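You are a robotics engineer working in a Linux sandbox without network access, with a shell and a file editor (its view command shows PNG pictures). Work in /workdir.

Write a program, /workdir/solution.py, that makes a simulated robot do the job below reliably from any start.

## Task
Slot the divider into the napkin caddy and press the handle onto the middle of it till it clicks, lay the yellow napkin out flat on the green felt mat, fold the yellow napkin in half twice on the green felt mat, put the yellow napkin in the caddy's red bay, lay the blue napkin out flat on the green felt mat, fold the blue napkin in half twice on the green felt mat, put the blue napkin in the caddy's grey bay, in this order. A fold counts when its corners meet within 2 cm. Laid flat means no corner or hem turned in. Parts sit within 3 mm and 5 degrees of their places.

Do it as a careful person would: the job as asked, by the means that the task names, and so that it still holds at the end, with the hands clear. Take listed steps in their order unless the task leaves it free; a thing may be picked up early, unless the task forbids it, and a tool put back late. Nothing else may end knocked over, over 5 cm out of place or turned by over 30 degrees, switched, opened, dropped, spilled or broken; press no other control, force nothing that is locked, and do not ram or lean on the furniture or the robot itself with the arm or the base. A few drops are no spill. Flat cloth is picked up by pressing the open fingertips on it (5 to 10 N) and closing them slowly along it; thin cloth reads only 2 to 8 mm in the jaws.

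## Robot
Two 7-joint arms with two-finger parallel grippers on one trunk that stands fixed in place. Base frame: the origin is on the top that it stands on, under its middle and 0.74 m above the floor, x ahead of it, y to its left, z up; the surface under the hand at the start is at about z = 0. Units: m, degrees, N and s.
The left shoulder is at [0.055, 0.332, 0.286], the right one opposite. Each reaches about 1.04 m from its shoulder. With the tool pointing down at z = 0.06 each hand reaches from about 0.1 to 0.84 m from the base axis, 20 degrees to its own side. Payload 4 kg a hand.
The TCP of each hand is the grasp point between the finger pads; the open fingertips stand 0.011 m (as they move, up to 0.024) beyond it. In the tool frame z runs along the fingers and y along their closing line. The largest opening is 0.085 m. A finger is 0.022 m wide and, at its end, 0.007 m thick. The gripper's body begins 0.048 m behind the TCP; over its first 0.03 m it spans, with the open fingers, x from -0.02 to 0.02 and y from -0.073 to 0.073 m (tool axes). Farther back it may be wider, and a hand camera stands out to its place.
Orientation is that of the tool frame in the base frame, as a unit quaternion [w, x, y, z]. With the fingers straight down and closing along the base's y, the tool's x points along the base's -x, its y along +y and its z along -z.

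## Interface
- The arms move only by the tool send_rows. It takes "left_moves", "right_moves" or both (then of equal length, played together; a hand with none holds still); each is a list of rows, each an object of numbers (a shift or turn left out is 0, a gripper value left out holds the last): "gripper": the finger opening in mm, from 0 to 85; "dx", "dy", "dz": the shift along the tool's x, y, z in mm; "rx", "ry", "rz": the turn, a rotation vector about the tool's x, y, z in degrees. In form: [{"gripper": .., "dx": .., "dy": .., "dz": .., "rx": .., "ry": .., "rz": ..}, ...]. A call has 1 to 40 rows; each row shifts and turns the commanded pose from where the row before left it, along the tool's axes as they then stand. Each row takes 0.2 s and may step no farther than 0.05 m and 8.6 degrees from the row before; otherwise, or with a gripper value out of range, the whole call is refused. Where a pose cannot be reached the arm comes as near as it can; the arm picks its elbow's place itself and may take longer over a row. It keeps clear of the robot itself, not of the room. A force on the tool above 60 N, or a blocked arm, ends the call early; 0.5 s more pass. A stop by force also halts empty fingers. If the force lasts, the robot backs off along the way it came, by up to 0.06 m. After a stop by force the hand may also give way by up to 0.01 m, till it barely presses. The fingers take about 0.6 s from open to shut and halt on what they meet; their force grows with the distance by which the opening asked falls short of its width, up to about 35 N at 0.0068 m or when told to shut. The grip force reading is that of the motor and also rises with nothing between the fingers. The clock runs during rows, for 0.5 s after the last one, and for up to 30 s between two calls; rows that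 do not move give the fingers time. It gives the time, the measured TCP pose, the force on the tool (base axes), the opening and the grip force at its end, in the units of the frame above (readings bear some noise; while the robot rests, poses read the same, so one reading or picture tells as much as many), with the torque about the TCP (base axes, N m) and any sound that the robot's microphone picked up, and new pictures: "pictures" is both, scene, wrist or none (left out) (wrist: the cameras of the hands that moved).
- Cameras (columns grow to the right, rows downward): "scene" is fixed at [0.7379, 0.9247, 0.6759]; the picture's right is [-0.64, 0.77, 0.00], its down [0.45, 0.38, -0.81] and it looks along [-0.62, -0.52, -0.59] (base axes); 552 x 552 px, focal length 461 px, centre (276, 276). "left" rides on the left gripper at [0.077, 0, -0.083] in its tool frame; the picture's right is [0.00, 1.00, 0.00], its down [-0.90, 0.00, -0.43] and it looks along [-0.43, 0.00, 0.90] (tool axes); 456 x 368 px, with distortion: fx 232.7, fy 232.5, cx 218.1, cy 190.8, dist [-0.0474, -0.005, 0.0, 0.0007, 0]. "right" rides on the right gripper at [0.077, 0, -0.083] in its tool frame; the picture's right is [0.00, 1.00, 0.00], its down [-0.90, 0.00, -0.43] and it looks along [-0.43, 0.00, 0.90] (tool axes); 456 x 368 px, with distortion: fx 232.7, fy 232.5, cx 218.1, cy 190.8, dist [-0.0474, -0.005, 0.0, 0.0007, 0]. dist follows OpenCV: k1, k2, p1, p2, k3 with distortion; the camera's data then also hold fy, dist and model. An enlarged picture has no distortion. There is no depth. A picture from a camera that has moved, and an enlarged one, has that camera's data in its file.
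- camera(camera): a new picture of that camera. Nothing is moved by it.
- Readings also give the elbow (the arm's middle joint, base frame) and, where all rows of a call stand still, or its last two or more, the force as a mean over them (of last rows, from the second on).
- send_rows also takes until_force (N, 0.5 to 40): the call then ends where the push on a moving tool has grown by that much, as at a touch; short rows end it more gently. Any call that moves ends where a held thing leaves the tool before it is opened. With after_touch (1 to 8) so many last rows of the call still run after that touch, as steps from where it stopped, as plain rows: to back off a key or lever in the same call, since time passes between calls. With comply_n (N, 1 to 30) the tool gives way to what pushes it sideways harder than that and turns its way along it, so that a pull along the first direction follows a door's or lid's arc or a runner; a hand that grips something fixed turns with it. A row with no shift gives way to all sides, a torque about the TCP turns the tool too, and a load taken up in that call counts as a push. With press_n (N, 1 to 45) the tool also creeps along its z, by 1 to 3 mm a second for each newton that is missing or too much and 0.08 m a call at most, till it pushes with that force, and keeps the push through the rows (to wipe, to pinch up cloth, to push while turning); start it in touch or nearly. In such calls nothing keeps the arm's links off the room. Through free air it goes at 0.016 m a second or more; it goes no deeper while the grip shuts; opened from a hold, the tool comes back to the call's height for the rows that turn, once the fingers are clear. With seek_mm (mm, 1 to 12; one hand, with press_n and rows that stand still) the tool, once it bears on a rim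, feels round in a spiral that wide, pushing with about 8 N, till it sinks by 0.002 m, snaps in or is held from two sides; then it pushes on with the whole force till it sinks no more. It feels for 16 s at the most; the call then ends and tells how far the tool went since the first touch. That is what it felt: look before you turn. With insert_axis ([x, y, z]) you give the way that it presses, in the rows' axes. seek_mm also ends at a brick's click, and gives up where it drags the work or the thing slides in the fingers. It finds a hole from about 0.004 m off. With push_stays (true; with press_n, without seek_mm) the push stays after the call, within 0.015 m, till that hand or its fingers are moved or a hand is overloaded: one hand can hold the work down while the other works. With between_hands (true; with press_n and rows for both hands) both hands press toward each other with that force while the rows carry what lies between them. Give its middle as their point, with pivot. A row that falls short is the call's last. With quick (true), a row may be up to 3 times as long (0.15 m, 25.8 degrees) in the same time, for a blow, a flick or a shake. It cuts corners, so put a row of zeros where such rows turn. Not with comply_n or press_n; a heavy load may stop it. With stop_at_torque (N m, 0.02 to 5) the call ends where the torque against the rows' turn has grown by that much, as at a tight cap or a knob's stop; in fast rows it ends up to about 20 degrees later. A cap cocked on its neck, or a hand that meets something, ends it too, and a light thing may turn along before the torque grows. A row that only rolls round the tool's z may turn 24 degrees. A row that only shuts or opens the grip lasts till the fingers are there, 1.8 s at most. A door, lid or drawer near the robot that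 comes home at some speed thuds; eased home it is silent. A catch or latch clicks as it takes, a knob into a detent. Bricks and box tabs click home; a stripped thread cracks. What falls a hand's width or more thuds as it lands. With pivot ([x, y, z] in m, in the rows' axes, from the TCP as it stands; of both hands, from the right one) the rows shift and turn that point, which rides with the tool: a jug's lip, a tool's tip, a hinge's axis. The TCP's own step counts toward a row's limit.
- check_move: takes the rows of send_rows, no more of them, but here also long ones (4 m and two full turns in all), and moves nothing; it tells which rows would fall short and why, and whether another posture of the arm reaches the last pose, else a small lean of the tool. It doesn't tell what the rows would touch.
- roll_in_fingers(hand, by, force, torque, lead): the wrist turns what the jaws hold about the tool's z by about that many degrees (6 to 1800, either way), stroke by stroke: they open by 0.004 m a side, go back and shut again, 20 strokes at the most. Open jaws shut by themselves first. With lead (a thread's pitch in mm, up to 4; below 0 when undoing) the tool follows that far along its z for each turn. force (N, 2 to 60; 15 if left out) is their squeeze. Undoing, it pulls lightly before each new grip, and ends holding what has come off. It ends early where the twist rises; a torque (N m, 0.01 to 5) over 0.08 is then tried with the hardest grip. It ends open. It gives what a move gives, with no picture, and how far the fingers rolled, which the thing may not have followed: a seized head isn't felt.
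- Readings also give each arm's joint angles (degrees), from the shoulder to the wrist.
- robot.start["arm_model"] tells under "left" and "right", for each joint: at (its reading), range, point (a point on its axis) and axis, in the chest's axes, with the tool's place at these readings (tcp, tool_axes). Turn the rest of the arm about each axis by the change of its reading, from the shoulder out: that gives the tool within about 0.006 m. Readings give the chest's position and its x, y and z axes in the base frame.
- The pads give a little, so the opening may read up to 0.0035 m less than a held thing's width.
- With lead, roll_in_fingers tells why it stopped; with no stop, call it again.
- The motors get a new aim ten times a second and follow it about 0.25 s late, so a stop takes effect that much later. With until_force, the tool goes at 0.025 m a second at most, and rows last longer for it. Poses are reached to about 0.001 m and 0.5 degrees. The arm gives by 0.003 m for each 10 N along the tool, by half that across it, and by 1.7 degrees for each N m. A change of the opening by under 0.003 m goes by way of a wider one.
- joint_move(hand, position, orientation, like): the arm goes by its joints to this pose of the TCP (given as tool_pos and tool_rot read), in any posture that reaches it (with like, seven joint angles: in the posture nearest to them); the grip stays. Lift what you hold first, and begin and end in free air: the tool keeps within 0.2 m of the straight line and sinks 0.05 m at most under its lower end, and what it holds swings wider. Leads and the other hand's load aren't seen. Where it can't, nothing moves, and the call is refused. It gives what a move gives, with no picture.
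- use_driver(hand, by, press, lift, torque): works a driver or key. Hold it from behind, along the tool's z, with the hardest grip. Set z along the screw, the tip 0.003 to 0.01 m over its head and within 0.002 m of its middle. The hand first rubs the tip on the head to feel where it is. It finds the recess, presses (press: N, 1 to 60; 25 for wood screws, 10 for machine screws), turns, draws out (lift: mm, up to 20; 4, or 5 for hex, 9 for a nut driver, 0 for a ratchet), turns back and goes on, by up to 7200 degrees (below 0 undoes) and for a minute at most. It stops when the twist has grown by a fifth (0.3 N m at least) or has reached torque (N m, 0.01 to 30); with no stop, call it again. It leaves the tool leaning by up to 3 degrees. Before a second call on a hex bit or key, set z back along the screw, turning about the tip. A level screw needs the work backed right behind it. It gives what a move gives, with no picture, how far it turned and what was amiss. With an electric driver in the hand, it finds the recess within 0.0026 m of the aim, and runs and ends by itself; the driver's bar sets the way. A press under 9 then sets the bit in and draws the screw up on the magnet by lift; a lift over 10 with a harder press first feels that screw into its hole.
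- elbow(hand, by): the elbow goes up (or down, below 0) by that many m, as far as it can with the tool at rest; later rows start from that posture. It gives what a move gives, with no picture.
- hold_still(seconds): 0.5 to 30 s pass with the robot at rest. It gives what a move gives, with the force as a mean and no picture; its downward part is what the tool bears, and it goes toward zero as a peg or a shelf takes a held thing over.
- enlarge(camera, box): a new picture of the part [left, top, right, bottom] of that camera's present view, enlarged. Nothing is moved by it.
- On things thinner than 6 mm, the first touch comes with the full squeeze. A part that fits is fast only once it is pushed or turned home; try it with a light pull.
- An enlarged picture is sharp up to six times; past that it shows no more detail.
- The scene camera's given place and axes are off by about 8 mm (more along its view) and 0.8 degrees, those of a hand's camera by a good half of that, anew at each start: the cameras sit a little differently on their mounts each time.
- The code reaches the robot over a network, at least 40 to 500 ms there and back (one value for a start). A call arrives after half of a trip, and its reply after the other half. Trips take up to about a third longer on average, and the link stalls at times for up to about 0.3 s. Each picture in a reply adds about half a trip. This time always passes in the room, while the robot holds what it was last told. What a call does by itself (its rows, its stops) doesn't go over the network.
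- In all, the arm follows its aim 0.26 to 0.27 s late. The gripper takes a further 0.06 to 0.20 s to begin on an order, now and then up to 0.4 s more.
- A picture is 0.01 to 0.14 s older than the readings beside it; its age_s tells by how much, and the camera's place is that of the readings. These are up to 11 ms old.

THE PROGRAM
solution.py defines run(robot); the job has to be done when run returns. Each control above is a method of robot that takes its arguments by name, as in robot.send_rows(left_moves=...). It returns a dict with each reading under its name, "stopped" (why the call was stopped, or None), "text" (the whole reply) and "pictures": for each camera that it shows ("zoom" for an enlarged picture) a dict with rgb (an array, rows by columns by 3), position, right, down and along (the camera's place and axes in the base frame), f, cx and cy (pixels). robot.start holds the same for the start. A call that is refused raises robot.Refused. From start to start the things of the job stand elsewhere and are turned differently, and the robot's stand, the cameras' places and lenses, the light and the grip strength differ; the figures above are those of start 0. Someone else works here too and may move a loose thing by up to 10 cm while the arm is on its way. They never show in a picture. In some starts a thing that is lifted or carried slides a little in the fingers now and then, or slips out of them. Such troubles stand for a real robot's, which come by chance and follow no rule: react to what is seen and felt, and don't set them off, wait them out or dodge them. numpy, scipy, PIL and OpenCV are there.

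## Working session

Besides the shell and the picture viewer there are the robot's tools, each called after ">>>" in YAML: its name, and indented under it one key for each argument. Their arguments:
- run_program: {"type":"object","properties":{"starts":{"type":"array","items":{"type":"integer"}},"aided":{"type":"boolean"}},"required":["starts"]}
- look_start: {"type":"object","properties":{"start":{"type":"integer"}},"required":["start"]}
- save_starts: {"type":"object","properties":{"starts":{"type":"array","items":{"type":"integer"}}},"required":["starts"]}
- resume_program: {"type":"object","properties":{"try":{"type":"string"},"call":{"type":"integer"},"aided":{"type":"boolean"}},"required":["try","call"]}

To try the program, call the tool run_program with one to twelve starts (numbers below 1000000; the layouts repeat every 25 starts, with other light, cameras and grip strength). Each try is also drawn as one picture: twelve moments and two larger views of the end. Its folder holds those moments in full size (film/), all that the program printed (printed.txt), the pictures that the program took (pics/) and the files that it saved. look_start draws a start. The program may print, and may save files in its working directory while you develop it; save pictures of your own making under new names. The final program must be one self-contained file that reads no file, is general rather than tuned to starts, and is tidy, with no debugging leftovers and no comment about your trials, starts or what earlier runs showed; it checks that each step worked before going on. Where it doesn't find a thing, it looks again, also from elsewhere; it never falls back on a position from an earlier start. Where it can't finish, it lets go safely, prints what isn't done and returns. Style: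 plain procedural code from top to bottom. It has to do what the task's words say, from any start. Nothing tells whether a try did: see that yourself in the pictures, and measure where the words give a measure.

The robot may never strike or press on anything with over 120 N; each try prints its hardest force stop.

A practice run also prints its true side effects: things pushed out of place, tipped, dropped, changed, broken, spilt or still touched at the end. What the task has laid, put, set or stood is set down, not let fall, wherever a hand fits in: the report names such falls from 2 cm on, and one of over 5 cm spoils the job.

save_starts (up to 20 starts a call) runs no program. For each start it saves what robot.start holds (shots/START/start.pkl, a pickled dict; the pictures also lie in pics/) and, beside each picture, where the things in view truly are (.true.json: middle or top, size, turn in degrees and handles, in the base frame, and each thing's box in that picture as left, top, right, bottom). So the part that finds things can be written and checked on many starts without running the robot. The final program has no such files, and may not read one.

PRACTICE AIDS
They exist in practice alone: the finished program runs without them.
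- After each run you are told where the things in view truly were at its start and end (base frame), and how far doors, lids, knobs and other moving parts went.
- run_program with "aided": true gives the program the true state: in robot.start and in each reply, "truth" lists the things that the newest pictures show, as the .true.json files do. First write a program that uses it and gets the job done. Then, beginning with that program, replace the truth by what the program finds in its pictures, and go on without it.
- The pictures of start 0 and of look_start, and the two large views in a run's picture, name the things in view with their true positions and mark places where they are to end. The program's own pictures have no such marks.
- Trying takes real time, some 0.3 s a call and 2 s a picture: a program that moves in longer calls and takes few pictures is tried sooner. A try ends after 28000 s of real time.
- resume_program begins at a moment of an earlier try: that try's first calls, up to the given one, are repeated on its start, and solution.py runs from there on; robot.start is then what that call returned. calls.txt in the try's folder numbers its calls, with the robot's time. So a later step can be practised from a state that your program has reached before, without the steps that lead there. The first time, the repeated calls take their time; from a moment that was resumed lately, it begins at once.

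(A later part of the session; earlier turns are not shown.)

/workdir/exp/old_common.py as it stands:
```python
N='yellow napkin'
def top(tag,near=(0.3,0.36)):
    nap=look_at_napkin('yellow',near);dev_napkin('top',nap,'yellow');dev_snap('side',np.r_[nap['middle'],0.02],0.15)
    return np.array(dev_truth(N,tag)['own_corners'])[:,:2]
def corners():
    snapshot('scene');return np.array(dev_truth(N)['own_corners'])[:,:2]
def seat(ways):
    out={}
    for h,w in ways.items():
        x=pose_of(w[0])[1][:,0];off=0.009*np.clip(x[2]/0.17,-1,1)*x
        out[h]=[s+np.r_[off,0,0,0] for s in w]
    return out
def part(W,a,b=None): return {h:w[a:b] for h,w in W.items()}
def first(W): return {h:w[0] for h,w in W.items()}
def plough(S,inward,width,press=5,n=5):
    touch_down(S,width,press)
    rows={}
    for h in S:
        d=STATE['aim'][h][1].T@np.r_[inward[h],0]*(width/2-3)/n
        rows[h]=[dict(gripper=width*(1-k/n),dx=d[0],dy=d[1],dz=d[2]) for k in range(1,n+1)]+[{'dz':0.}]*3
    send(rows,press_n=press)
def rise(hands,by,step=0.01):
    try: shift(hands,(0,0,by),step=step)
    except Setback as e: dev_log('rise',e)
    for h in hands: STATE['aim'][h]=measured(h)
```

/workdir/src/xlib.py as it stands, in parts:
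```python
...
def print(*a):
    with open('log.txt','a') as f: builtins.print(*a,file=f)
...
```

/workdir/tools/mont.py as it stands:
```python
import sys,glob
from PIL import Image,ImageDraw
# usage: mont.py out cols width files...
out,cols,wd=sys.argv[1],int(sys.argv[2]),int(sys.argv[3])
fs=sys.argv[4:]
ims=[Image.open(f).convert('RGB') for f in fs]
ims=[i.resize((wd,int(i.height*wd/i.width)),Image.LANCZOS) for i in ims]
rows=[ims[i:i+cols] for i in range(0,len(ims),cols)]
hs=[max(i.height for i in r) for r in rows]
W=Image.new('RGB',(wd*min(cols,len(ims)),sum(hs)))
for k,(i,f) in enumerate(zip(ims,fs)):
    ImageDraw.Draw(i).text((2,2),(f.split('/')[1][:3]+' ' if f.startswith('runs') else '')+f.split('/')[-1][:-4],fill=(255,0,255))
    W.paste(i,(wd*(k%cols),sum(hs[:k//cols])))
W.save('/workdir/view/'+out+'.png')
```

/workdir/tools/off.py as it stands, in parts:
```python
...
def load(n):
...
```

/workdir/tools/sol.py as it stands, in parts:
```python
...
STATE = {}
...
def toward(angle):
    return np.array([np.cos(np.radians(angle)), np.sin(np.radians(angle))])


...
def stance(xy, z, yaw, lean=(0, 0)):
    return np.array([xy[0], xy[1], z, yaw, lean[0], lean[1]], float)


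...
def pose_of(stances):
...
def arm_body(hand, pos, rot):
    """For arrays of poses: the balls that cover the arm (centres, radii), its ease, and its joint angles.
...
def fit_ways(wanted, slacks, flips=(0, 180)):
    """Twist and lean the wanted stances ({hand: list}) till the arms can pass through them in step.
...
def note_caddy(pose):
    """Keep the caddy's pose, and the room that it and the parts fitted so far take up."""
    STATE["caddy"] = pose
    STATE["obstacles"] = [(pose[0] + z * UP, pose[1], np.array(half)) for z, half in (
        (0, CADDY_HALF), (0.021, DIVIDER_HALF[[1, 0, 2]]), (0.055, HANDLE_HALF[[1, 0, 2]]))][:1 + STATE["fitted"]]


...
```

```bash
cd /workdir && cat src/50_cloth.py src/90_dev.py exp/u1.py exp/common.py; cat tools/b.sh
```

```text
# ---------------------------------------------------------------- seeing a napkin

CELL = 0.001
SIDE = 0.272
NAPKINS = ("yellow", "blue")


def beyond_mat(points):
    """How far points lie beyond the mat's edge; below 0 they are on it."""
    middle, axes = STATE["mat"]
    return (np.abs((np.asarray(points)[..., :2] - middle[:2]) @ axes[:2, :2]) - MAT_HALF[:2]).max(-1)


def hull_mask(view, points, grid):
    """Which cells of a level grid lie behind the convex body round these points, as seen by a camera."""
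    mask = np.zeros(view["free"].shape, np.uint8)
    cv2.fillConvexPoly(mask, cv2.convexHull(project(view, points).round().astype(np.int32)), 1)
    return sample(dict(view, free=mask), grid)[1]


def napkin_in(view, colour, middle, half=0.3, z=MAT_TOP + 0.002):
    """The napkin as seen from above: picture, mask and outline (anticlockwise, a point each mm), or None."""
    grid = level_grid(middle, half, z, CELL)
    rgb, seen = sample(view, grid)
    seen &= ~hull_mask(view, np.concatenate([corners_of(box[:2], box[2] + 0.003) for box in STATE["obstacles"]]), grid)
    smooth = cv2.GaussianBlur(rgb, (0, 0), 0.8)
    dyed = opened(coloured(smooth, colour) & seen, 1)
    body = largest(opened(closed(dyed, 5), 3))
    if body.sum() < 2500:
        return None
    near = cv2.dilate(body.astype(np.uint8), disc(8)) > 0
    mask = closed(dyed & near, 5)
    felt = opened(coloured(smooth, "felt") & seen, 2)
    if felt.sum() > 500:
        on_mat = beyond_mat(grid) < -0.004
        light = on_mat & near & seen & (smooth[..., 0] > 1.7 * np.median(smooth[felt][:, 0])) & closed(mask, 12)
        mask = (mask & ~on_mat) | closed((dyed & near) | light, 2)
    mask = ndimage.binary_fill_holes(largest(opened(mask, 1)))
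    contour = max(cv2.findContours(mask.astype(np.uint8), cv2.RETR_EXTERNAL, cv2.CHAIN_APPROX_NONE)[0], key=len)[::-1, 0]
    line = ndimage.gaussian_filter1d(grid[contour[:, 1], contour[:, 0], :2], 1.2, axis=0, mode="wrap")
    length = np.r_[0, np.cumsum(np.linalg.norm(np.diff(line, axis=0), axis=1))]
    outline = np.stack([np.interp(np.arange(0, length[-1], CELL), length, c) for c in line.T], 1)
    tint = np.subtract(*chroma(smooth))
    hidden = cv2.erode(seen.astype(np.uint8), disc(3), borderValue=0) == 0
    others = opened(coloured(smooth, NAPKINS[colour == "yellow"]) | coloured(smooth, "teal"), 3) & seen
    return {"rgb": rgb, "mask": mask, "origin": grid[0, 0, :2], "outline": outline, "middle": grid[mask][:, :2].mean(0),
            "area": mask.sum() * CELL ** 2, "hidden": hidden, "whole": (mask & hidden).sum() < 12, "eye": view["pos"],
            "paleness": 1 - tint / np.median(tint[mask]), "others": grid[others][::20, :2]}


def cell_of(napkin, xy):
    return np.clip(np.round((np.asarray(xy) - napkin["origin"]) / CELL).astype(int), 0, len(napkin["mask"]) - 1)


def value_at(napkin, name, xy):
    cell = cell_of(napkin, xy)
    return napkin[name][cell[..., 1], cell[..., 0]]


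def inward_at(napkin, point):
    """The way from a point of the outline into the cloth."""
    cloth = napkin["origin"] + 2 * CELL * np.argwhere(napkin["mask"][::2, ::2])[:, ::-1]
    return unit(cloth[np.linalg.norm(cloth - point, axis=1) < 0.04].mean(0) - point)


def tips_of(napkin):
    """The outline's convex points, each with its chance of being one of the napkin's own corners.

    The stripes keep farther from a corner than from any other point of the hem.
    """
    line = napkin["outline"]

    def bend(span):
        ahead, behind = np.roll(line, -span, 0) - line, line - np.roll(line, span, 0)
        return wrap(np.degrees(np.arctan2(ahead[:, 1], ahead[:, 0]) - np.arctan2(behind[:, 1], behind[:, 0])))

    inner = cv2.erode(napkin["mask"].astype(np.uint8), disc(4)) > 0
    stripes = napkin["origin"] + CELL * np.argwhere(inner & (napkin["paleness"] > 0.3))[:, ::-1]
    sharp = bend(6) + bend(16)
    tips = []
    for i in np.flatnonzero((sharp == ndimage.maximum_filter1d(sharp, 21, mode="wrap")) & (sharp > 55)):
        sides = [unit(line[(i + 24 * way) % len(line)] - line[(i + 4 * way) % len(line)]) for way in (1, -1)]
        angle = np.degrees(np.arccos(np.clip(sides[0] @ sides[1], -1, 1)))
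        plain = np.linalg.norm(stripes - line[i], axis=1).min(initial=0.04)
        chance = np.interp(plain, (0.018, 0.027), (0.15, 0.65)) * np.interp(sharp[i], (70, 140), (0.15, 1))
        inward = inward_at(napkin, line[i])
        if not value_at(napkin, "hidden", line[i]):
            tips.append({"at": line[i], "index": i, "inward": inward, "angle": angle, "score": chance,
                         "grasp": line[i] + np.interp(angle, (50, 80), (0.031, 0.025)) * inward})
    return tips


def look_at_napkin(colour, near=None):
    """Look down on the napkin with the hand that is better placed; search for it if it is not near the given point."""
    middle, yaw, looks = STATE["mat"][0][:2], 0, 0
    for lookout in middle + np.array([[0, -0.2], [0, -0.2], [0.05, 0], [0.05, -0.4], [-0.15, -0.3], [0.05, 0.1], [0.05, 0]]):
        if near is None:
            travel(REST, grip=85)
            napkin = napkin_in(snapshot("scene"), colour, middle - (0.1, 0.15), 0.38)
            near = lookout if napkin is None else napkin["middle"]
        hand = "left" if near[1] > 0.27 else "right"
        napkin = napkin_in(look_down(hand, near, 0.46 if hand == "left" else 0.38, yaw), colour, near)
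        if napkin is None:
            near = None
            continue
        low, high, looks = napkin["outline"].min(0) - 0.02, napkin["outline"].max(0) + 0.02, looks + 1
        if napkin["whole"] or looks > 1:
            box = [[x, y, 0] for x in (low[0], high[0]) for y in (low[1], high[1])]
            return napkin_in(close_up(hand, box), colour, (low + high) / 2) or napkin
        near, yaw = (low + high) / 2, 90 * (high - low)[::-1].argmax() * (-1 if hand == "left" else 1)
    raise Setback(f"the {colour} napkin is not in sight")


# ---------------------------------------------------------------- DEV
import pickle, os, time, traceback, sys
np.set_printoptions(precision=4, suppress=True, linewidth=220)
DEV = {"n": 0, "calls": 0, "truth": {}, "t0": time.time()}
def dev_log(*a):
    if DEV.get("offline"):
        if DEV["offline"] > 1: print(*a)
        return
    with open("log.txt", "a") as f: print("[%d %.0fs]" % (DEV["calls"], STATE["reply"]["t"]), *[round(float(x), 4) if isinstance(x, (float, np.floating)) else x for x in a], file=f)
def dev_view(view):
    DEV["n"] += 1
    view["id"] = "%03d_%s_%s" % (DEV["calls"], view["camera"], sys._getframe(2).f_code.co_name)
    view["truth"] = dict(DEV["truth"]); view["mat"] = STATE.get("mat"); view["caddy"] = STATE.get("caddy")
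    os.makedirs("v", exist_ok=True)
    pickle.dump(view, open("v/%s.pkl" % view["id"], "wb"))
def dev_img(name, rgb):
    if DEV.get("offline"): DEV["img"] = rgb; return
    os.makedirs("d", exist_ok=True)
    cv2.imwrite("d/%03d_%s.png" % (DEV["calls"], name), np.clip(rgb, 0, 255).astype(np.uint8)[:, :, ::-1])
def dev_snap(name, p, half=0.2, camera="scene"):
    p = np.r_[p, 0][:3]
    v = close_up(camera, [p + half * np.array(d) for d in np.r_[np.eye(3), -np.eye(3)]])
    im = v["rgb"].copy()
    for n, t in DEV["truth"].items():
        if n.endswith("napkin"):
            for i, u in enumerate(project(v, t["own_corners"]).astype(int)):
                cv2.circle(im, tuple(map(int, u)), 3, (255, 0, 0), 1); cv2.putText(im, str(i), (int(u[0]) + 4, int(u[1]) - 4), 0, 0.45, (255, 0, 0))
    dev_img(name, im)
def dev_truth(name, tag=""):
    t = DEV["truth"].get(name)
    if t:
        dev_log("TRUTH", tag, name, *[t[k] for k in ("own_corners", "lies_open", "top_z", "centre", "yaw", "tilt") if k in t])
    return t
def dev_mark(tag):
    dev_log("MARK", tag, "real", round(time.time() - DEV["t0"]))
    pickle.dump({k: v for k, v in STATE.items() if k != "robot"}, open("state_%03d.pkl" % DEV["calls"], "wb"))
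class DevRobot:
    def __init__(self, robot):
        self.r = robot; self.start = robot.start; self.Refused = robot.Refused
        DEV["truth"].update({t["name"]: t for t in robot.start.get("truth", [])})
    def __getattr__(self, name):
        def call(**kw):
            r = getattr(self.r, name)(**kw); DEV["calls"] += 1
            DEV["truth"].update({t["name"]: t for t in r.get("truth", [])})
            if "t" in r:
                hs = [h for h in HANDS if h + "_moves" in kw or kw.get("hand") == h]
                st = [f.name for f in traceback.extract_stack()[:-1] if f.filename.endswith("solution.py") and f.name not in ("send", "play", "run")]
                extra = {k: r[k] for k in r if not k.startswith(("left_", "right_", "chest", "stopped")) and "allow" not in k and k not in ("text", "t", "truth", "pictures")}
                with open("calls.log", "a") as f:
                    print(DEV["calls"], r["t"], ">".join(st[-3:]), [len(v) for k, v in kw.items() if k.endswith("moves")][:1], {k: v for k, v in kw.items() if not k.endswith("moves")} or "",
                          *["%s %s w%.1f F%s j%d/%d" % (h[0].upper(), ",".join("%.1f" % (1000 * x) for x in r[h + "_tool_pos"]), ",".join("%.1f" % x for x in r[h + "_contact_force"]) and 1000 * r[h + "_grip_width"], ",".join("%.1f" % x for x in r[h + "_contact_force"]), r[h + "_joint angles"][1], r[h + "_joint angles"][2]) for h in hs], (r["stopped"] or "")[:110], extra or "", file=f)
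            return r
        return call
def dev_resume(robot):
    """Restore the state that was saved at the moment this run resumes from."""
    import glob
    if robot.start.get("t", 1) == 0: return False
    for f in sorted(glob.glob("/workdir/runs/*/state_*.pkl"), reverse=True):
        s = pickle.load(open(f, "rb"))
        if -0.3 < robot.start["t"] - s["reply"]["t"] < 6 and all(np.allclose(s["reply"][h + "_joint angles"], robot.start[h + "_joint angles"], atol=0.8) for h in HANDS):
            STATE.update(s); STATE.update(robot=robot, reply=robot.start); DEV["calls"] = int(f[-7:-4]); dev_log("RESUMED", f); return True
    raise SystemExit("no state %s" % {k: v for k, v in robot.start.items() if k == "t" or "joint" in k})
def dev_napkin(name, nap, colour, picks=(), tips=None, truth=None):
    im = np.clip(nap["rgb"] * 1.4, 0, 255).astype(np.uint8).copy()
    px = lambda p: tuple(int(v) for v in cell_of(nap, np.asarray(p)[:2]))
    for p in nap["outline"][::4]: im[px(p)[::-1]] = (255, 255, 255)
    for t in tips if tips is not None else tips_of(nap):
        cv2.circle(im, px(t["at"]), 2, (0, 255, 255), 1)
        cv2.putText(im, "%d" % (100 * t["score"] if "score" in t else t["angle"]), px(t["at"] - 0.018 * t["inward"] + [-0.008, 0.004]), 0, 0.38, (0, 255, 255))
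    t = (truth or DEV["truth"]).get(colour + " napkin")
    for i, c in enumerate(t["own_corners"] if t else []):
        cv2.circle(im, px(c), 4, (255, 0, 0), 1); cv2.putText(im, str(i), px(np.array(c) + [0.005, -0.003, 0]), 0, 0.45, (255, 0, 0))
    for p in picks: cv2.drawMarker(im, px(p), (255, 0, 255), cv2.MARKER_TILTED_CROSS, 8, 2)
    c = np.clip(cell_of(nap, (nap["outline"].min(0) + nap["outline"].max(0)) / 2), 200, max(200, len(im) - 200))
    dev_img(name, im[c[1] - 200:c[1] + 200, c[0] - 200:c[0] + 200])
def dev_tips(tag, hands=HANDS, half=0.05):
    for h in hands:
        p, r = measured(h); dev_snap(tag + h[0], p + 0.024 * r[:, 2] + 0.015 * r[:, 0], half, h)
def dev_fit(name, views, pose, share):
    dev_log("fit", name, pose[0], round(heading(pose[1][:, 0]), 2), "tilt", round(np.degrees(pose[1][2, 0]), 2), round(share, 2))
    for j, v in enumerate(views):
        im = np.clip(v["rgb"] * 1.3, 0, 255).astype(np.uint8)
        for (i, w, line, sights, count), miss in zip(*DEV["seen"]):
            if w is v:
                a, b = project(v, pose[0] + line @ pose[1].T)
                for u in (a, b): cv2.circle(im, tuple(int(round(x)) for x in u), 2, (0, 128, 255), 1)
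                for u, m in zip(project(v, v["pos"] + sights @ v["axes"]), miss):
                    cv2.circle(im, tuple(int(round(x)) for x in u), 1, (0, 255, 0) if abs(m) < 1.2 else (255, 0, 255), -1)
        dev_img("fit%s%d" % (name, j), im)
def dev_error():
    e = sys.exc_info()
    dev_log("ERROR", repr(e[1]), " > ".join("%s:%d" % (f.name, f.lineno) for f in traceback.extract_tb(e[2])[-5:]))
def run(robot):
    robot=DevRobot(robot);begin(robot)
    k=int(robot.start['pictures']['scene']['rgb'].sum());DEV['until']=250;DEV['flip']=k//2%3==0
    try:
        survey();dev_mark('survey');blue=int(k%2 and DEV['truth']['yellow napkin']['centre'][1]>0.13);dev_log('blue',blue);dev_log('NOTE','flip',int(DEV['flip']))
        STATE['fitted']=2;note_caddy(STATE['caddy'])
        if blue: dump_yellow();DEV['until']+=15
        lay_flat(NAPKINS[blue]);dev_mark('flat')
    except Exception: dev_error()
def top(tag,near=None,colour='yellow',side=True):
    nap=look_at_napkin(colour,STATE['mat'][0][:2] if near is None else near);dev_napkin(tag,nap,colour,tips=[])
    if side: dev_snap('side',np.r_[nap['middle'],0.0],0.14)
    dev_truth(colour+' napkin',tag);dev_mark(tag)
    return nap
def dump_yellow():
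    snapshot('scene');c=DEV['truth']['yellow napkin']['centre'];to=STATE['caddy'][0][:2]+(0.03,0.06)
    ways=fit_ways({'left':[stance(c,z,0) for z in (0.003,0.1,0.32)]+[stance((0.36,0.5),0.34,0),stance(to,0.34,0),stance(to,0.14,0)]},[(40,20,0)]+[(40,20,20)]*5)[1]
    pinch(ways,70,8);move(stages(ways,1));set_grip(['left'],85)
cd /workdir; cat exp/common.py exp/$1.py > /tmp/main.py; python3 tools/build.py dev /tmp/main.py && [ -n "$2" ] && python3 -u tools/dry.py $2 v > /tmp/dry.txt 2>&1; [ -n "$2" ] && (grep -q "dry ok" /tmp/dry.txt && tail -n 1 /tmp/dry.txt || (grep ease /tmp/dry.txt | tail -n 2; grep -v "  ease" /tmp/dry.txt | grep -v "\^\^\|~~" | tail -n 7 | cut -c1-200))
```

```bash
cd /workdir && cat src/30_survey.py; grep -n "^def \|^[A-Z_]* =" src/20_vision.py src/40_caddy.py; sed -n '/^def snapshot/,/^def chroma/p' src/20_vision.py | head -90
```

```text
# ---------------------------------------------------------------- finding the mat and the caddy's parts

# Half sizes. The caddy's x points to its red bay; the divider's and the handle's z point up when they are in place.
MAT_HALF = np.array([0.183, 0.173, MAT_TOP / 2])
CADDY_HALF = np.array([0.185, 0.095, 0.02])
DIVIDER_HALF = np.array([0.107, 0.0035, 0.035])
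HANDLE_HALF = np.array([0.045, 0.011, 0.011])
BAY_HALF, BAY_MIDDLE, FLOOR, RIM = 0.0875, 0.0905, 0.006, 0.04
LYING = (0.02, 0.02, 0, 0, 0, 10)
MAT_LOOKOUTS = [(0.27, 0.4), (0.3, 0.2), (0.25, 0.6)]


def felt_ends(inner, outer):
    return coloured(inner, "felt") & coloured(outer, "table") & (outer.sum(-1) > 1.5 * inner.sum(-1))


def wood_ends(inner, outer):
    return coloured(inner, "wood") & (coloured(outer, "table") | coloured(outer, "felt") | coloured(outer, "red"))


def mat_edges(eye):
    return box_outline(MAT_HALF, eye, felt_ends)


def divider_edges(eye):
    return box_outline(DIVIDER_HALF, eye, wood_ends)


def caddy_edges(eye):
    """The caddy's outline, and the lines where its walls hide or meet the bays' floors."""
    edges, inside = box_outline(CADDY_HALF, eye, wood_ends), CADDY_HALF - 0.007
    for outward in np.array([[1, 0, 0], [-1, 0, 0], [0, 1, 0], [0, -1, 0]]):
        middle, along = outward * inside, np.cross(UP, outward) * (inside - 0.012)
        middle[2] = (RIM if (eye - middle) @ outward > 0 else FLOOR) - CADDY_HALF[2]
        edges.append((middle - along, middle + along, -outward, wood_ends))
    return edges


def rough_mat(view):
    a, b, _ = MAT_HALF
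    pose, score = find_shape(view, [("felt", MAT_TOP, [(0, 0, a + 0.03, b + 0.03, -1), (0, 0, a, b, 1)])], (0.2, 0.35), 0.35, 90, 0.005)
    return (pose[0] + MAT_HALF * UP, turn("z", wrap(heading(pose[1][:, 0]), 90))) if score > 0.4 else None


def rough_caddy(view):
    a, b, _ = CADDY_HALF
    rim = [(0, 0, a + 0.04, b + 0.04, -0.4), (0, 0, a + 0.02, b + 0.02, 0), (0, 0, a, b, 1), (0, 0, a - 0.009, b - 0.009, 0)]
    floor = [(0, 0, a + 0.03, b + 0.03, -0.3), (BAY_MIDDLE, 0, BAY_HALF, BAY_HALF, 0.3)]
    pose, score = find_shape(view, [("wood", RIM, rim), ("red", FLOOR, floor)], STATE["mat"][0], 0.45, cell=0.004)
    dev_log("rough caddy", pose[0], heading(pose[1][:, 0]), score)  # DEV
    return (pose[0] + CADDY_HALF * UP, pose[1]) if score > 0.4 else None


def look_down(hand, target, height, yaw=None):
    """A picture from above a point, with the other hand out of the way."""
    aside = REST[OTHER[hand]]
    travel({hand: viewpoint(hand, target, height, yaw, aside), OTHER[hand]: aside}, settle=4, grip=85)
    return snapshot(hand)


def search(rough, view, places, name):
    """Find a thing roughly in a picture, or else in pictures from above other places."""
    pose = rough(view)
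    for place in places:
        if pose is None:
            pose = rough(look_down("left", place, 0.48))
    if pose is None:
        raise Setback(f"the {name} is not in sight")
    return pose


def note_caddy(pose):
    """Keep the caddy's pose, and the room that it and the parts fitted so far take up."""
    STATE["caddy"] = pose
    STATE["obstacles"] = [(pose[0] + z * UP, pose[1], np.array(half)) for z, half in (
        (0, CADDY_HALF), (0.021, DIVIDER_HALF[[1, 0, 2]]), (0.055, HANDLE_HALF[[1, 0, 2]]))][:1 + STATE["fitted"]]


def survey():
    """Find the mat and the caddy, and calibrate the cameras on their edges."""
    travel(REST, grip=85)
    STATE["mount"] = dict.fromkeys(CAMERAS, np.zeros(6))
    scene = snapshot("scene")
    STATE["mat"] = from_afar = search(rough_mat, scene, MAT_LOOKOUTS, "green mat")
    middle = from_afar[0][:2]
    views = [scene] + [look_down(hand, middle + offset, height, yaw) for hand, offset, height, yaw in (
        ("right", (0, 0), 0.42, 150), ("right", (0, 0), 0.36, 70), ("right", (0.06, -0.06), 0.3, -20),
        ("left", (0.1, 0.08), 0.28, -45), ("left", (0, 0), 0.46, -90))]
    STATE["mat"] = search(rough_mat, views[-1], MAT_LOOKOUTS, "green mat")
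    sights = [scene["axes"] @ unit(pose[0] - scene["pos"]) for pose in (STATE["mat"], from_afar)]
    STATE["mount"]["scene"] = np.r_[0, 0, 0, np.cross(*sights)]
    lookouts = middle + np.array([[0, 0.3], [-0.15, 0.3], [0.1, -0.2]])
    views.append(look_down("left", search(rough_caddy, scene, lookouts, "caddy")[0], 0.36, -90))
    caddy = search(rough_caddy, views[-1], lookouts, "caddy")
    views += [look_down("left", *look) for look in ((middle + (0.05, 0.1), 0.42, 10), (caddy[0], 0.3, 90), (middle + (0.03, 0.1), 0.42, 170))]
    (mat, mat_share), (caddy, caddy_share) = fit_things(
        views, [(mat_edges, STATE["mat"], LYING), (caddy_edges, caddy, LYING)], (0.035, 0.012, 0.004), calibrate=True)
    dev_log("survey", mat[0], mat_share, caddy[0], heading(caddy[1][:, 0]), caddy_share)  # DEV
    if mat_share < 0.33 or caddy_share < 0.28:
        raise Setback("the pictures do not agree on the mat and the caddy")
    STATE["mat"] = mat
    for camera in STATE["gain"]:
        samples = [sample(view, level_grid(mat[0], 0.16, MAT_TOP, 0.005)) for view in views if view["camera"] == camera]
        STATE["gain"][camera] = FELT / np.concatenate([rgb[seen & coloured(rgb, "felt")] for rgb, seen in samples] + [[FELT]]).mean(0)
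    dev_log(STATE["gain"])  # DEV
    note_caddy(caddy)


def begin(robot):
    start = robot.start
    STATE.clear()
    STATE.update(robot=robot, reply=start, obstacles=[], fitted=0, heard="", grip=dict.fromkeys(HANDS, 85),
                 mount=dict.fromkeys(CAMERAS, np.zeros(6)), gain=dict.fromkeys(CAMERAS, 1.0))
    STATE["shoulder"] = {hand: np.r_[start["arm_model"][hand]["point"][0][:2], 0] + start["chest position"] for hand in HANDS}
    STATE["aim"] = {hand: measured(hand) for hand in HANDS}
    STATE["lens"] = {camera: view_of(picture, camera) for camera, picture in start["pictures"].items()}


src/20_vision.py:3:MAT_TOP = 0.003
src/20_vision.py:5:COLOURS = {
src/20_vision.py:9:FELT = np.array([46.0, 59.0, 47.5])
src/20_vision.py:12:def balanced(rgb, camera):
src/20_vision.py:16:def view_of(picture, camera):
src/20_vision.py:39:def mounted(view, error):
src/20_vision.py:45:def project(view, points):
src/20_vision.py:55:def rays(view, pixels):
src/20_vision.py:61:def on_level(view, pixels, z):
src/20_vision.py:66:def sample(view, points):
src/20_vision.py:73:def level_grid(middle, half, z, cell):
src/20_vision.py:78:def chroma(rgb):
src/20_vision.py:83:def coloured(rgb, name):
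src/20_vision.py:88:def disc(radius):
src/20_vision.py:92:def opened(mask, radius):
src/20_vision.py:96:def closed(mask, radius):
src/20_vision.py:100:def largest(mask):
src/20_vision.py:105:def snapshot(camera):
src/20_vision.py:111:def close_up(camera, points):
src/20_vision.py:128:def square_round(middle, half, z):
src/20_vision.py:132:def viewpoint(hand, target, height, yaw=None, other=None):
src/20_vision.py:147:def find_shape(view, layers, near, half, period=360, cell=0.003):
src/20_vision.py:173:def find_edge(view, start, end, outward, is_edge, reach):
src/20_vision.py:200:def box_outline(half, eye, is_edge):
src/20_vision.py:211:def fit_things(views, things, reaches, calibrate=False):
src/40_caddy.py:4:DIVIDER_SEAT = np.array([0, 0, FLOOR + DIVIDER_HALF[2] - CADDY_HALF[2]]), turn("z", 90)
src/40_caddy.py:5:HANDLE_SEAT = np.array([0, 0, 0.057]), turn("z", 90)
src/40_caddy.py:6:BY_THE_END = np.array([-0.096, 0, 0]), np.array([[0, 0, 1], [0, -1, 0], [1, 0, 0]])
src/40_caddy.py:7:BY_THE_TOP = np.array([0, 0, 0.032]), np.diag([1, -1, -1])
src/40_caddy.py:8:ROUND_THE_HANDLE = np.array([0, 0, 0.016]), np.diag([1, -1, -1])
src/40_caddy.py:9:HALF_TURN = np.zeros(3), turn("z", 180)
src/40_caddy.py:12:def corners_of(pose, half):
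src/40_caddy.py:16:def across_the_width(divider):
src/40_caddy.py:22:def either_way(pose):
src/40_caddy.py:26:def refind_caddy(views):
src/40_caddy.py:39:def rough_divider(view):
src/40_caddy.py:50:def exact_divider(view, guess):
src/40_caddy.py:56:def rough_handle(view):
src/40_caddy.py:64:def exact_handle(view, guess):
src/40_caddy.py:84:def find_part(name, rough, exact, half, height):
src/40_caddy.py:96:def find_divider():
src/40_caddy.py:108:def shut_on(hand, thickness, name):
src/40_caddy.py:114:def pick_up(name, pose, exact, grasp, width, thickness):
src/40_caddy.py:132:def turn_upright(held):
src/40_caddy.py:170:def hold_over(seat, held, height, near_yaw):
src/40_caddy.py:176:def measure_divider(held, yaw):
src/40_caddy.py:188:def hover(seat, held, height, yaw):
src/40_caddy.py:199:def clicked():
src/40_caddy.py:203:def slot_divider():
src/40_caddy.py:231:def press_handle():
def snapshot(camera):
    view = view_of(STATE["robot"].camera(camera=camera)["pictures"][camera], camera)
    dev_view(view)  # DEV
    return view


def close_up(camera, points):
    """An enlarged picture of the part of a camera's view that holds these points."""
    lens = STATE["lens"][camera]
    if camera in HANDS:
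        pos, rot = measured(camera)
        lens = dict(lens, given_pos=pos + rot @ CAMERA_AT, given_axes=CAMERA_AXES @ rot.T)
    lens["pos"], lens["axes"] = mounted(lens, STATE["mount"][camera])
    size = np.array(lens["rgb"].shape[1::-1])
    pixels = project(lens, np.reshape(points, (-1, 3)))
    low = np.clip(pixels.min(0), 0, size - 40)
    high = np.clip(pixels.max(0), low + 40, size)
    box = [int(v) for v in (*low, *high)]
    view = view_of(STATE["robot"].enlarge(camera=camera, box=box)["pictures"]["zoom"], camera)
    dev_view(view)  # DEV
    return view


def square_round(middle, half, z):
    return np.array([[middle[0] + a * half, middle[1] + b * half, z] for a in (-1, 1) for b in (-1, 1)])


def viewpoint(hand, target, height, yaw=None, other=None):
    """A stance from which the hand's camera looks down on a point from about this height, past its fingers."""
    stances, costs = [], []
    for heading_ in range(-180, 180, 15):
        for slant, side in [(0, 0)] + [(s, a) for s in (8, 16, 26, 38) for a in range(0, 360, 45)]:
            s = stance((0, 0), 0, heading_, 11 * toward(heading_) + slant * toward(side))
            stances.append(s)
            costs.append(slant / 12 + (0 if yaw is None else abs(wrap(heading_ - yaw)) / 20))
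    stances = np.array(stances)
    pos, rot = pose_of(stances)
    sight = rot @ [-np.sin(np.radians(11)), 0, np.cos(np.radians(11))]
    stances[:, :3] = np.r_[target[:2], 0] - height * sight - (pos + rot @ CAMERA_AT)
    return easiest(hand, stances, np.where(stances[:, 2] > 0.09, costs, np.inf), other)


def find_shape(view, layers, near, half, period=360, cell=0.003):
    """The place and turn at which a pattern of colours fits the picture best, as a pose, and its score.

    Each layer is (colour, height, rectangles). A rectangle is (x, y, half length, half width, weight)
    and covers those before it.
    """
    size = max(np.hypot(abs(x) + a, abs(y) + b) for _, _, rectangles in layers for x, y, a, b, _ in rectangles)
    masks = []
    for colour, z, _ in layers:
        rgb, seen = sample(view, level_grid(near, half + size, z, cell))
        masks.append((coloured(cv2.GaussianBlur(rgb, (0, 0), 0.6), colour) & seen).astype(np.float32))
    best = None, -np.inf
    for angle in range(0, period, 3):
        local = level_grid((0, 0), size, 0, cell) @ turn("z", angle)
        total, most = 0, 0
        for mask, (_, _, rectangles) in zip(masks, layers):
            pattern = np.zeros(local.shape[:2], np.float32)
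            for x, y, a, b, weight in rectangles:
                pattern[(np.abs(local[..., 0] - x) < a) & (np.abs(local[..., 1] - y) < b)] = weight
            total, most = total + cv2.matchTemplate(mask, pattern, cv2.TM_CCORR), most + pattern[pattern > 0].sum()
        _, score, _, at = cv2.minMaxLoc(total / most)
        if score > best[1]:
            best = (np.r_[np.asarray(near[:2]) - half + np.array(at) * cell, 0], turn("z", angle)), score
    return best


def find_edge(view, start, end, outward, is_edge, reach):
    """Pixels on a colour step near the line from start to end, and how many were looked for.

    is_edge(inner, outer) tells from the colours on both sides whether a step is the wanted one.
    """
    count = int(np.clip(np.linalg.norm(end - start) / 0.004, 10, 40))
    points = np.linspace(start, end, count)
    pixels = project(view, points)
    along = project(view, points + 0.001 * unit(end - start)) - pixels
    across = along[:, ::-1] * [1, -1] / np.maximum(np.linalg.norm(along, axis=1), 1e-9)[:, None]
    across *= np.sign(((project(view, points + 0.001 * outward) - pixels) * across).sum(1))[:, None]
    span = min(reach * view["f"][0] / np.linalg.norm(points[count // 2] - view["pos"]), 120) + 5
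    ticks = np.arange(-span, span, 0.25)
    grid = (pixels[:, None] + ticks[None, :, None] * across[:, None]).astype(np.float32)
    rgb = cv2.remap(cv2.GaussianBlur(view["rgb"].astype(np.float32), (0, 0), 0.7), grid, None, cv2.INTER_LINEAR)
    free = ndimage.minimum_filter1d(cv2.remap(view["free"], grid, None, cv2.INTER_NEAREST), 29, axis=1)[:, 12:-12]
    slope = np.linalg.norm(rgb[:, 14:-10] - rgb[:, 10:-14], axis=2)
    peak = (slope >= ndimage.maximum_filter1d(slope, 13, axis=1)) & is_edge(rgb[:, :-24], rgb[:, 24:]) & (free > 0)
    found = []
    for i in range(count):
        k = int(np.argmax(slope[i] * peak[i]))
        if peak[i, k] and 4 <= k < slope.shape[1] - 4:
```

```bash
cd /workdir && for f in e8 e13 e14 e15; do echo "## $f"; cat exp/$f.py; done; sed -n '/^def plough/,/^def [a-z]*xx/p' exp/old_common.py | head -60; ls runs | tail -30 | tr '\n' ' '
```

```text
## e8
def run(robot):
    robot=DevRobot(robot);dev_resume(robot)
    C=corners()
    s=pinch_stance(C[1]+[0.012,-0.004],45,-22)
    travel({'left':at_height(s,0.08)},grip=0);touch_down({'left':s},0,3)
    move({'left':[present('left')+[-0.025,0.02,0,0,0,0]]},step=0.006,press_n=3,settle=0);shift(['left'],(0,0,0.07))
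    C=corners()
    a,b=(C[0]+C[1])/2,(C[2]+C[3])/2;c=(a+b)/2;y0=heading(a-b);half=np.linalg.norm(a-b)/2-0.016
    g=np.array([0.29,0.3]);d=np.array([0,1.]);W={}
    for h,k in (('left',1),('right',-1)):
        S=lambda mid,z,y,r=half-0.002: stance(mid+k*r*toward(y),z,y)
        W[h]=[S(c,MAT_TOP,y0,half),S(c,0.14,y0),S(g-0.05*d,0.14,y0/2),S(g-0.13*d,0.125,0),S(g-0.07*d,0.107,0),S(g-0.02*d,0.082,0),S(g+0.02*d,0.045,0),S(g+0.045*d,0.014,0)]
    cost,W=fit_ways(W,[(0,15,0),(10,15,15),(10,15,20),(10,20,20),(10,20,20),(10,20,20),(8,20,15),(5,20,10)]);W=seat(W);dev_log(cost,W)
    travel({h:at_height(W[h][0],0.08) for h in HANDS},grip=50)
    pinch(first(W),50);move(part(W,1,4),step=0.02);dev_snap('hang',[0.28,0.2,0.08],0.17);dev_truth(N,'hang')
    move(part(W,4),step=0.015);dev_snap('laid',[0.29,0.3,0.03],0.15)
    set_grip(HANDS,24);move({h:[W[h][-1]+np.r_[0.03*d,0,0,0,0],W[h][-1]+np.r_[0.03*d,0.05,0,0,0]] for h in HANDS},step=0.012)
    C=top('fold1',g);dev_mark('fold1')
## e13
def run(robot):
    robot=DevRobot(robot);dev_resume(robot)
    C=corners();n=(C[1]+C[2])/2;u=unit(C[1]-C[2]);v=np.array([-u[1],u[0]]);y0=heading(v)
    R=['right'];L=['left']
    s=pinch_stance(n+0.118*v,y0,-12)
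    travel({'left':drawn_back(s,0.07),'right':stance(n-0.05*v,0.06,y0,30*v)},grip=80)
    touch_down({'left':s-[0,0,0.008,0,0,0]},80,7);dev_tips('touch',L,half=0.09)
    send({'left':[{'gripper':float(g)} for g in range(70,-1,-10)]+[{'dz':0.}]},press_n=7);dev_snap('shut',np.r_[n+0.06*v,0.02],0.12);dev_snap('shutr',np.r_[n+0.06*v,0.02],0.1,'right');dev_truth(N,'shut')
    rise(L,0.01);dev_mark('M')
    for r,z in ((0.108,0.04),(0.085,0.075)):
        move({'left':[stance(n+r*v,z,y0,-25*v)]},step=0.01);dev_snap('up',np.r_[n+0.06*v,0.02],0.12);dev_snap('upr',np.r_[n+0.04*v,0.02],0.1,'right');dev_truth(N,'up');dev_mark('up')
## e14
def run(robot):
    robot=DevRobot(robot);dev_resume(robot)
    n=np.array([0.2815,0.2385]);u=unit([0.275,-0.027]);v=np.array([-u[1],u[0]]);y0=heading(v)
    R=['right'];L=['left']
    sl=present('left',y0);sr=stance(n+0.012*v,0.014,y0,25*v)
    move({'right':[at_height(sr,0.06)-np.r_[0.03*v,0,0,0,0],sr-[0,0,0.004,0,0,0]]},grip=66,step=0.02);dev_tips('open',R,0.07)
    send({'right':[{'gripper':float(g),'dz':-0.7} for g in range(55,-1,-11)]+[{'dz':0.}]*2});STATE['aim']['right']=measured('right')
    dev_tips('shut',R,0.07);dev_snap('shut',np.r_[n+0.06*v,0.02],0.12);dev_truth(N,'shut')
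    sr=present('right',y0);c=(sl+sr)[:2]/2;half=np.linalg.norm((sl-sr)[:3])/2
    g=np.array([0.31,0.32]);d=np.array([1.,0]);W={}
    for h,k in (('left',1),('right',-1)):
        S=lambda mid,z,y,p=0: stance(mid+k*half*toward(y),z,y,(-36 if k>0 else 14)*toward(y)-p*d)
        W[h]=[S(c,0.07,y0),S(c,0.13,y0),S(g-0.12*d,0.118,90),S(g-0.06*d,0.098,90),S(g-0.015*d,0.075,90,10),S(g+0.02*d,0.045,90,20),S(g+0.04*d,0.022,90,30)]
    cost,W=fit_ways(W,[(5,5,5),(5,5,8),(5,8,12),(5,8,12),(5,8,12),(5,8,12),(5,8,12)],(0,));dev_log(cost,[W[h][-1] for h in W])
    move(part(W,0,3),step=0.02);dev_snap('hang',np.r_[g-0.12*d,0.08],0.12);dev_truth(N,'hang');dev_mark('hang')
    move(part(W,3),step=0.015);dev_snap('laid',np.r_[g,0.03],0.12);dev_truth(N,'laid')
    set_grip(HANDS,24);move({h:[W[h][-1]+np.r_[0.035*d,0,0,0,0],W[h][-1]+np.r_[0.05*d,0.05,0,0,0]] for h in HANDS},step=0.012)
    C=top('fold2',g);dev_mark('fold2')
## e15
def run(robot):
    robot=DevRobot(robot);dev_resume(robot);L=['left']
    def carry(p,inward,w,D,pitch):
        s=stance(p+(D-w/2000)*inward,MAT_TOP,heading(inward)-90,pitch*inward)
        travel({'left':at_height(s,0.07)},grip=w)
        plough({'left':s},{'left':inward},w,6,6);dev_tips('shut',L,half=0.07);rise(L,0.01)
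        s=present('left',s[3]);q=s[:2];d=-inward
        S=lambda a,z,lean=0: stance(q+a*d,z,s[3],-lean*d)
        cost,W=fit_ways({'left':[S(-0.02,0.08),S(-0.08,0.15),S(-0.12,0.15),S(-0.06,0.115),S(-0.015,0.08),S(0.015,0.04,10),S(0.03,0.018,20)]},[(5,10,10)]*7,(0,))
        move(part(W,0,3),step=0.02);dev_snap('hang',np.r_[q-0.12*d,0.08],0.12);dev_truth(N,'hang')
        move(part(W,3),step=0.015);e=W['left'][-1]
        set_grip(L,24);move({'left':[e+np.r_[0.03*d,0,0,0,0],e+np.r_[0.04*d,0.05,0,0,0]]},step=0.012)
        top('laid',(0.32,0.33))
    nap=look_at_napkin('yellow',(0.32,0.33));o=nap['outline'];m=nap['middle']
    e=o[np.abs(o[:,1]-m[1])<0.01];carry(e[e[:,0].argmax()]*[1,0]+[0,m[1]],np.array([-1.,0]),46,0.036,4)
    nap=look_at_napkin('yellow',(0.32,0.33));o=nap['outline']
    carry(o[o.sum(1).argmax()],unit([-1,-1]),50,0.04,4)
def plough(S,inward,width,press=5,n=5):
    touch_down(S,width,press)
    rows={}
    for h in S:
        d=STATE['aim'][h][1].T@np.r_[inward[h],0]*(width/2-3)/n
        rows[h]=[dict(gripper=width*(1-k/n),dx=d[0],dy=d[1],dz=d[2]) for k in range(1,n+1)]+[{'dz':0.}]*3
    send(rows,press_n=press)
def rise(hands,by,step=0.01):
    try: shift(hands,(0,0,by),step=step)
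    except Setback as e: dev_log('rise',e)
    for h in hands: STATE['aim'][h]=measured(h)
035_start205 035_start210 035_start223 036_start205 037_start0 037_start1 038_start205 039_start205 040_start300 040_start301 040_start303 040_start304 040_start305 040_start307 040_start309 040_start310 040_start312 040_start313 040_start318 040_start323 041_start300 041_start302 041_start303 041_start305 041_start307 041_start309 041_start310 041_start312 041_start318 041_start323 
```

```bash
cd /workdir && cat tools/off.py tools/mock.py | head -90; cat tools/last.sh tools/log.sh; grep -n "TRUTH" runs/041_start309/log.txt | tail -3 | cut -c1-260;  grep -n "TRUTH" runs/041_start312/log.txt | tail -1 | cut -c1-260; grep -n "TRUTH" runs/039_start205/log.txt | tail -1 | cut -c1-260; for s in 303 318 323; do grep -n "TRUTH" runs/041_start$s/log.txt | tail -1 | cut -c1-260; done
```

```text
import sys,pickle,glob,json,time;sys.path.insert(0,'/workdir/tools')
from sol import *
DEV['offline']=1
def load(n):
    class R: start=pickle.load(open(f'/workdir/shots/{n}/start.pkl','rb'))
    begin(R)
    T={}
    for c in ('scene','left','right'):
        for t in json.load(open(f'/workdir/shots/{n}/pics/000_{c}.true.json'))['things']: T[t['name']]=t
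    STATE['mat']=(np.r_[T['green felt mat']['top'][:2],0.0015],np.eye(3))
    c=T['napkin caddy'];note_caddy((np.array(c['centre']),turn('z',c['yaw']-90)))
    STATE['aim']={h:pose_of(REST[h]) for h in HANDS}
    return T
def views(run,pat='*'): return [pickle.load(open(f,'rb')) for f in sorted(glob.glob(f'/workdir/runs/{run}/v/{pat}.pkl'))]
def state(run,i=-1): STATE.update(pickle.load(open(sorted(glob.glob(f'/workdir/runs/{run}/state_*.pkl'))[i],'rb')))
from off import *
import sol
class Mock:
    Refused=KeyError
    def __init__(s):
        s.r=dict(STATE['reply']);s.pose={h:STATE['aim'][h] for h in HANDS};STATE['robot']=s;STATE['reply']=s.send_rows(left_moves=[{}])
    def send_rows(s,**k):
        r=dict(s.r);r['stopped']=None
        for h in HANDS:
            p,m=s.pose[h];assert len(k.get(h+'_moves',[]))<=40
            for row in k.get(h+'_moves',[]):
                d=np.array([row.get(a,0) for a in ('dx','dy','dz')])/1e3;w=np.array([row.get(a,0) for a in ('rx','ry','rz')])
                assert k.get('quick') or (np.linalg.norm(d)<=0.05 and np.linalg.norm(w)<=8.6),row
                p=p+m@d;m=m@Rotation.from_rotvec(w,degrees=True).as_matrix()
                if 'gripper' in row: assert 0<=row['gripper']<=85;r[h+'_grip_width']=max(row['gripper']/1e3,0.0025)
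            s.pose[h]=p,m;r[h+'_tool_pos']=list(p);r[h+'_tool_rot']=list(np.roll(Rotation.from_matrix(m).as_quat(),1))
            r[h+'_contact_force']=r[h+'_mean force']=np.array([0,0,k.get('press_n',0)]);r[h+'_elbow']=solve_arm(h,p[None],m[None])[1][0]
        r['t']+=0.5+0.2*max(len(k.get(h+'_moves',[])) for h in HANDS);s.r=r;return r
def mock(n):
    T=load(n);Mock()
    sol.snapshot=sol.close_up=sol.dev_snap=sol.dev_mark=sol.dev_tips=lambda *a,**k:None
    return T
def err():
    e=sys.exc_info();return repr(e[1])+' '+">".join("%s:%d"%(f.name,f.lineno) for f in traceback.extract_tb(e[2])[-4:])
cd /workdir; date +%T; R=$(ls -d runs/* | tail -n 1); grep -E "${3:-pinch \[|stopped|reach}" $R/calls.log | cut -c1-190; sed 's/yellow napkin //;s/blue napkin //' $R/log.txt | grep -v RESUMED | cut -c1-190; rm -f view/a.png; python3 tools/mont.py a ${1:-5} ${2:-340} $R/d/*.png
cd /workdir; date +%T; P=$(ls -d runs/* | tail -n 1 | cut -c1-8); for R in $P*; do [ -n "$2" ] && [[ ! $R =~ start($2)$ ]] && continue; echo "== $R"; sed 's/yellow napkin //;s/blue napkin //;s/np.float64//g;s/array//g;s/  */ /g' $R/log.txt | grep -v RESUMED | grep -E "${1:-.}" | cut -c1-${3:-170}; done
28:[82 216s] TRUTH  yellow napkin [[0.427, 0.255, 0.0], [0.424, 0.528, 0.001], [0.149, 0.533, 0.004], [0.161, 0.271, 0.012]] 0.99 0.012 [0.288, 0.394, 0.004]
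32:[90 232s] TRUTH  yellow napkin [[0.387, 0.245, 0.003], [0.391, 0.521, 0.001], [0.115, 0.531, 0.004], [0.121, 0.266, 0.012]] 1.0 0.012 [0.251, 0.388, 0.004]
36:[99 250s] TRUTH  yellow napkin [[0.426, 0.253, 0.0], [0.426, 0.53, 0.0], [0.149, 0.533, 0.004], [0.161, 0.27, 0.012]] 0.99 0.012 [0.289, 0.394, 0.004]
38:[105 258s] TRUTH  blue napkin [[0.115, 0.532, 0.007], [0.116, 0.257, 0.008], [0.391, 0.263, 0.009], [0.394, 0.533, 0.005]] 0.99 0.009 [0.254, 0.395, 0.004]
10:[105 249s] TRUTH t yellow napkin [[0.101, 0.507, 0.004], [0.116, 0.237, 0.012], [0.388, 0.244, 0.004], [0.375, 0.518, 0.004]] 0.99 0.012 [0.247, 0.377, 0.004]
32:[97 265s] TRUTH  blue napkin [[0.414, 0.524, 0.004], [0.153, 0.514, 0.021], [0.132, 0.259, 0.004], [0.406, 0.257, 0.004]] 0.99 0.021 [0.272, 0.392, 0.004]
28:[90 252s] TRUTH  blue napkin [[0.475, 0.261, 0.003], [0.2, 0.259, 0.004], [0.185, 0.528, 0.004], [0.461, 0.53, 0.003]] 0.98 0.01 [0.33, 0.394, 0.004]
27:[87 247s] TRUTH  blue napkin [[0.328, 0.362, 0.004], [0.13, 0.536, 0.011], [0.333, 0.429, 0.004], [0.231, 0.18, 0.003]] 0.51 0.026 [0.216, 0.366, 0.007]
```

```bash
cd /workdir && cat > /tmp/f.py <<'E'
import sys;sys.path.insert(0,'/workdir/tools')
from off import *
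for n in (0,3,5):
    load(n);STATE['fitted']=2;note_caddy(STATE['caddy']);mat=STATE['mat'][0]
    for course in (0,10,20,30,40):
        v=toward(course);u=toward(course+90)
        ext=0.136*abs(u)+0.066*abs(v)
        c=np.array([min(mat[0]+0.183-ext[0]-0.003,0.33),mat[1]-0.173+ext[1]])
        if n==0: c[1]+=0.015
        M=c+0.05*v;N=c-0.056*v
        W={'left':[stance(M,0.003,course,-12*v),stance(M-0.01*v,0.04,course,-20*v)],'right':[stance(N-0.02*v,0.07,course,15*v),stance(N,0.01,course,15*v)]}
        cost,w=fit_ways(W,[(3,8,3),(3,8,4)])
        print(n,course,c,round(cost,1),None if w is None else [(h[0],round(w[h][-1][3]),round(w[h][-1][4:]@v),round(w[h][-1][4:]@u),np.round(arm_body(h,*pose_of(w[h][-1]))[2],2)) for h in w])
E
python3 /tmp/f.py
```

```text
0 0 [0.33  0.353] inf None
0 10 [0.33   0.3624] inf None
0 20 [0.3215 0.3674] 19.5 [('l', 20, -14, 0, array([2.68])), ('r', 200, 5, 3, array([1.34]))]
0 30 [0.3048 0.3678] 17.6 [('l', 30, -17, 0, array([2.81])), ('r', 210, 5, 3, array([1.34]))]
0 40 [0.292  0.3636] 7.3 [('l', 40, -20, 0, array([2.91])), ('r', 220, 15, 5, array([1.18]))]
3 0 [0.33  0.388] inf None
3 10 [0.33   0.3974] inf None
3 20 [0.3215 0.4024] 28.5 [('l', 20, -10, 0, array([2.43])), ('r', 200, 9, 5, array([1.11]))]
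3 30 [0.3048 0.4028] 23.8 [('l', 30, -14, 0, array([2.6])), ('r', 210, 5, 3, array([0.88]))]
3 40 [0.292  0.3986] 21.0 [('l', 40, -20, 0, array([3.04])), ('r', 40, 21, 8, array([0.75]))]
5 0 [0.314 0.388] inf None
5 10 [0.2914 0.3974] inf None
5 20 [0.2715 0.4024] inf None
5 30 [0.2548 0.4028] inf None
5 40 [0.242  0.3986] inf None
```

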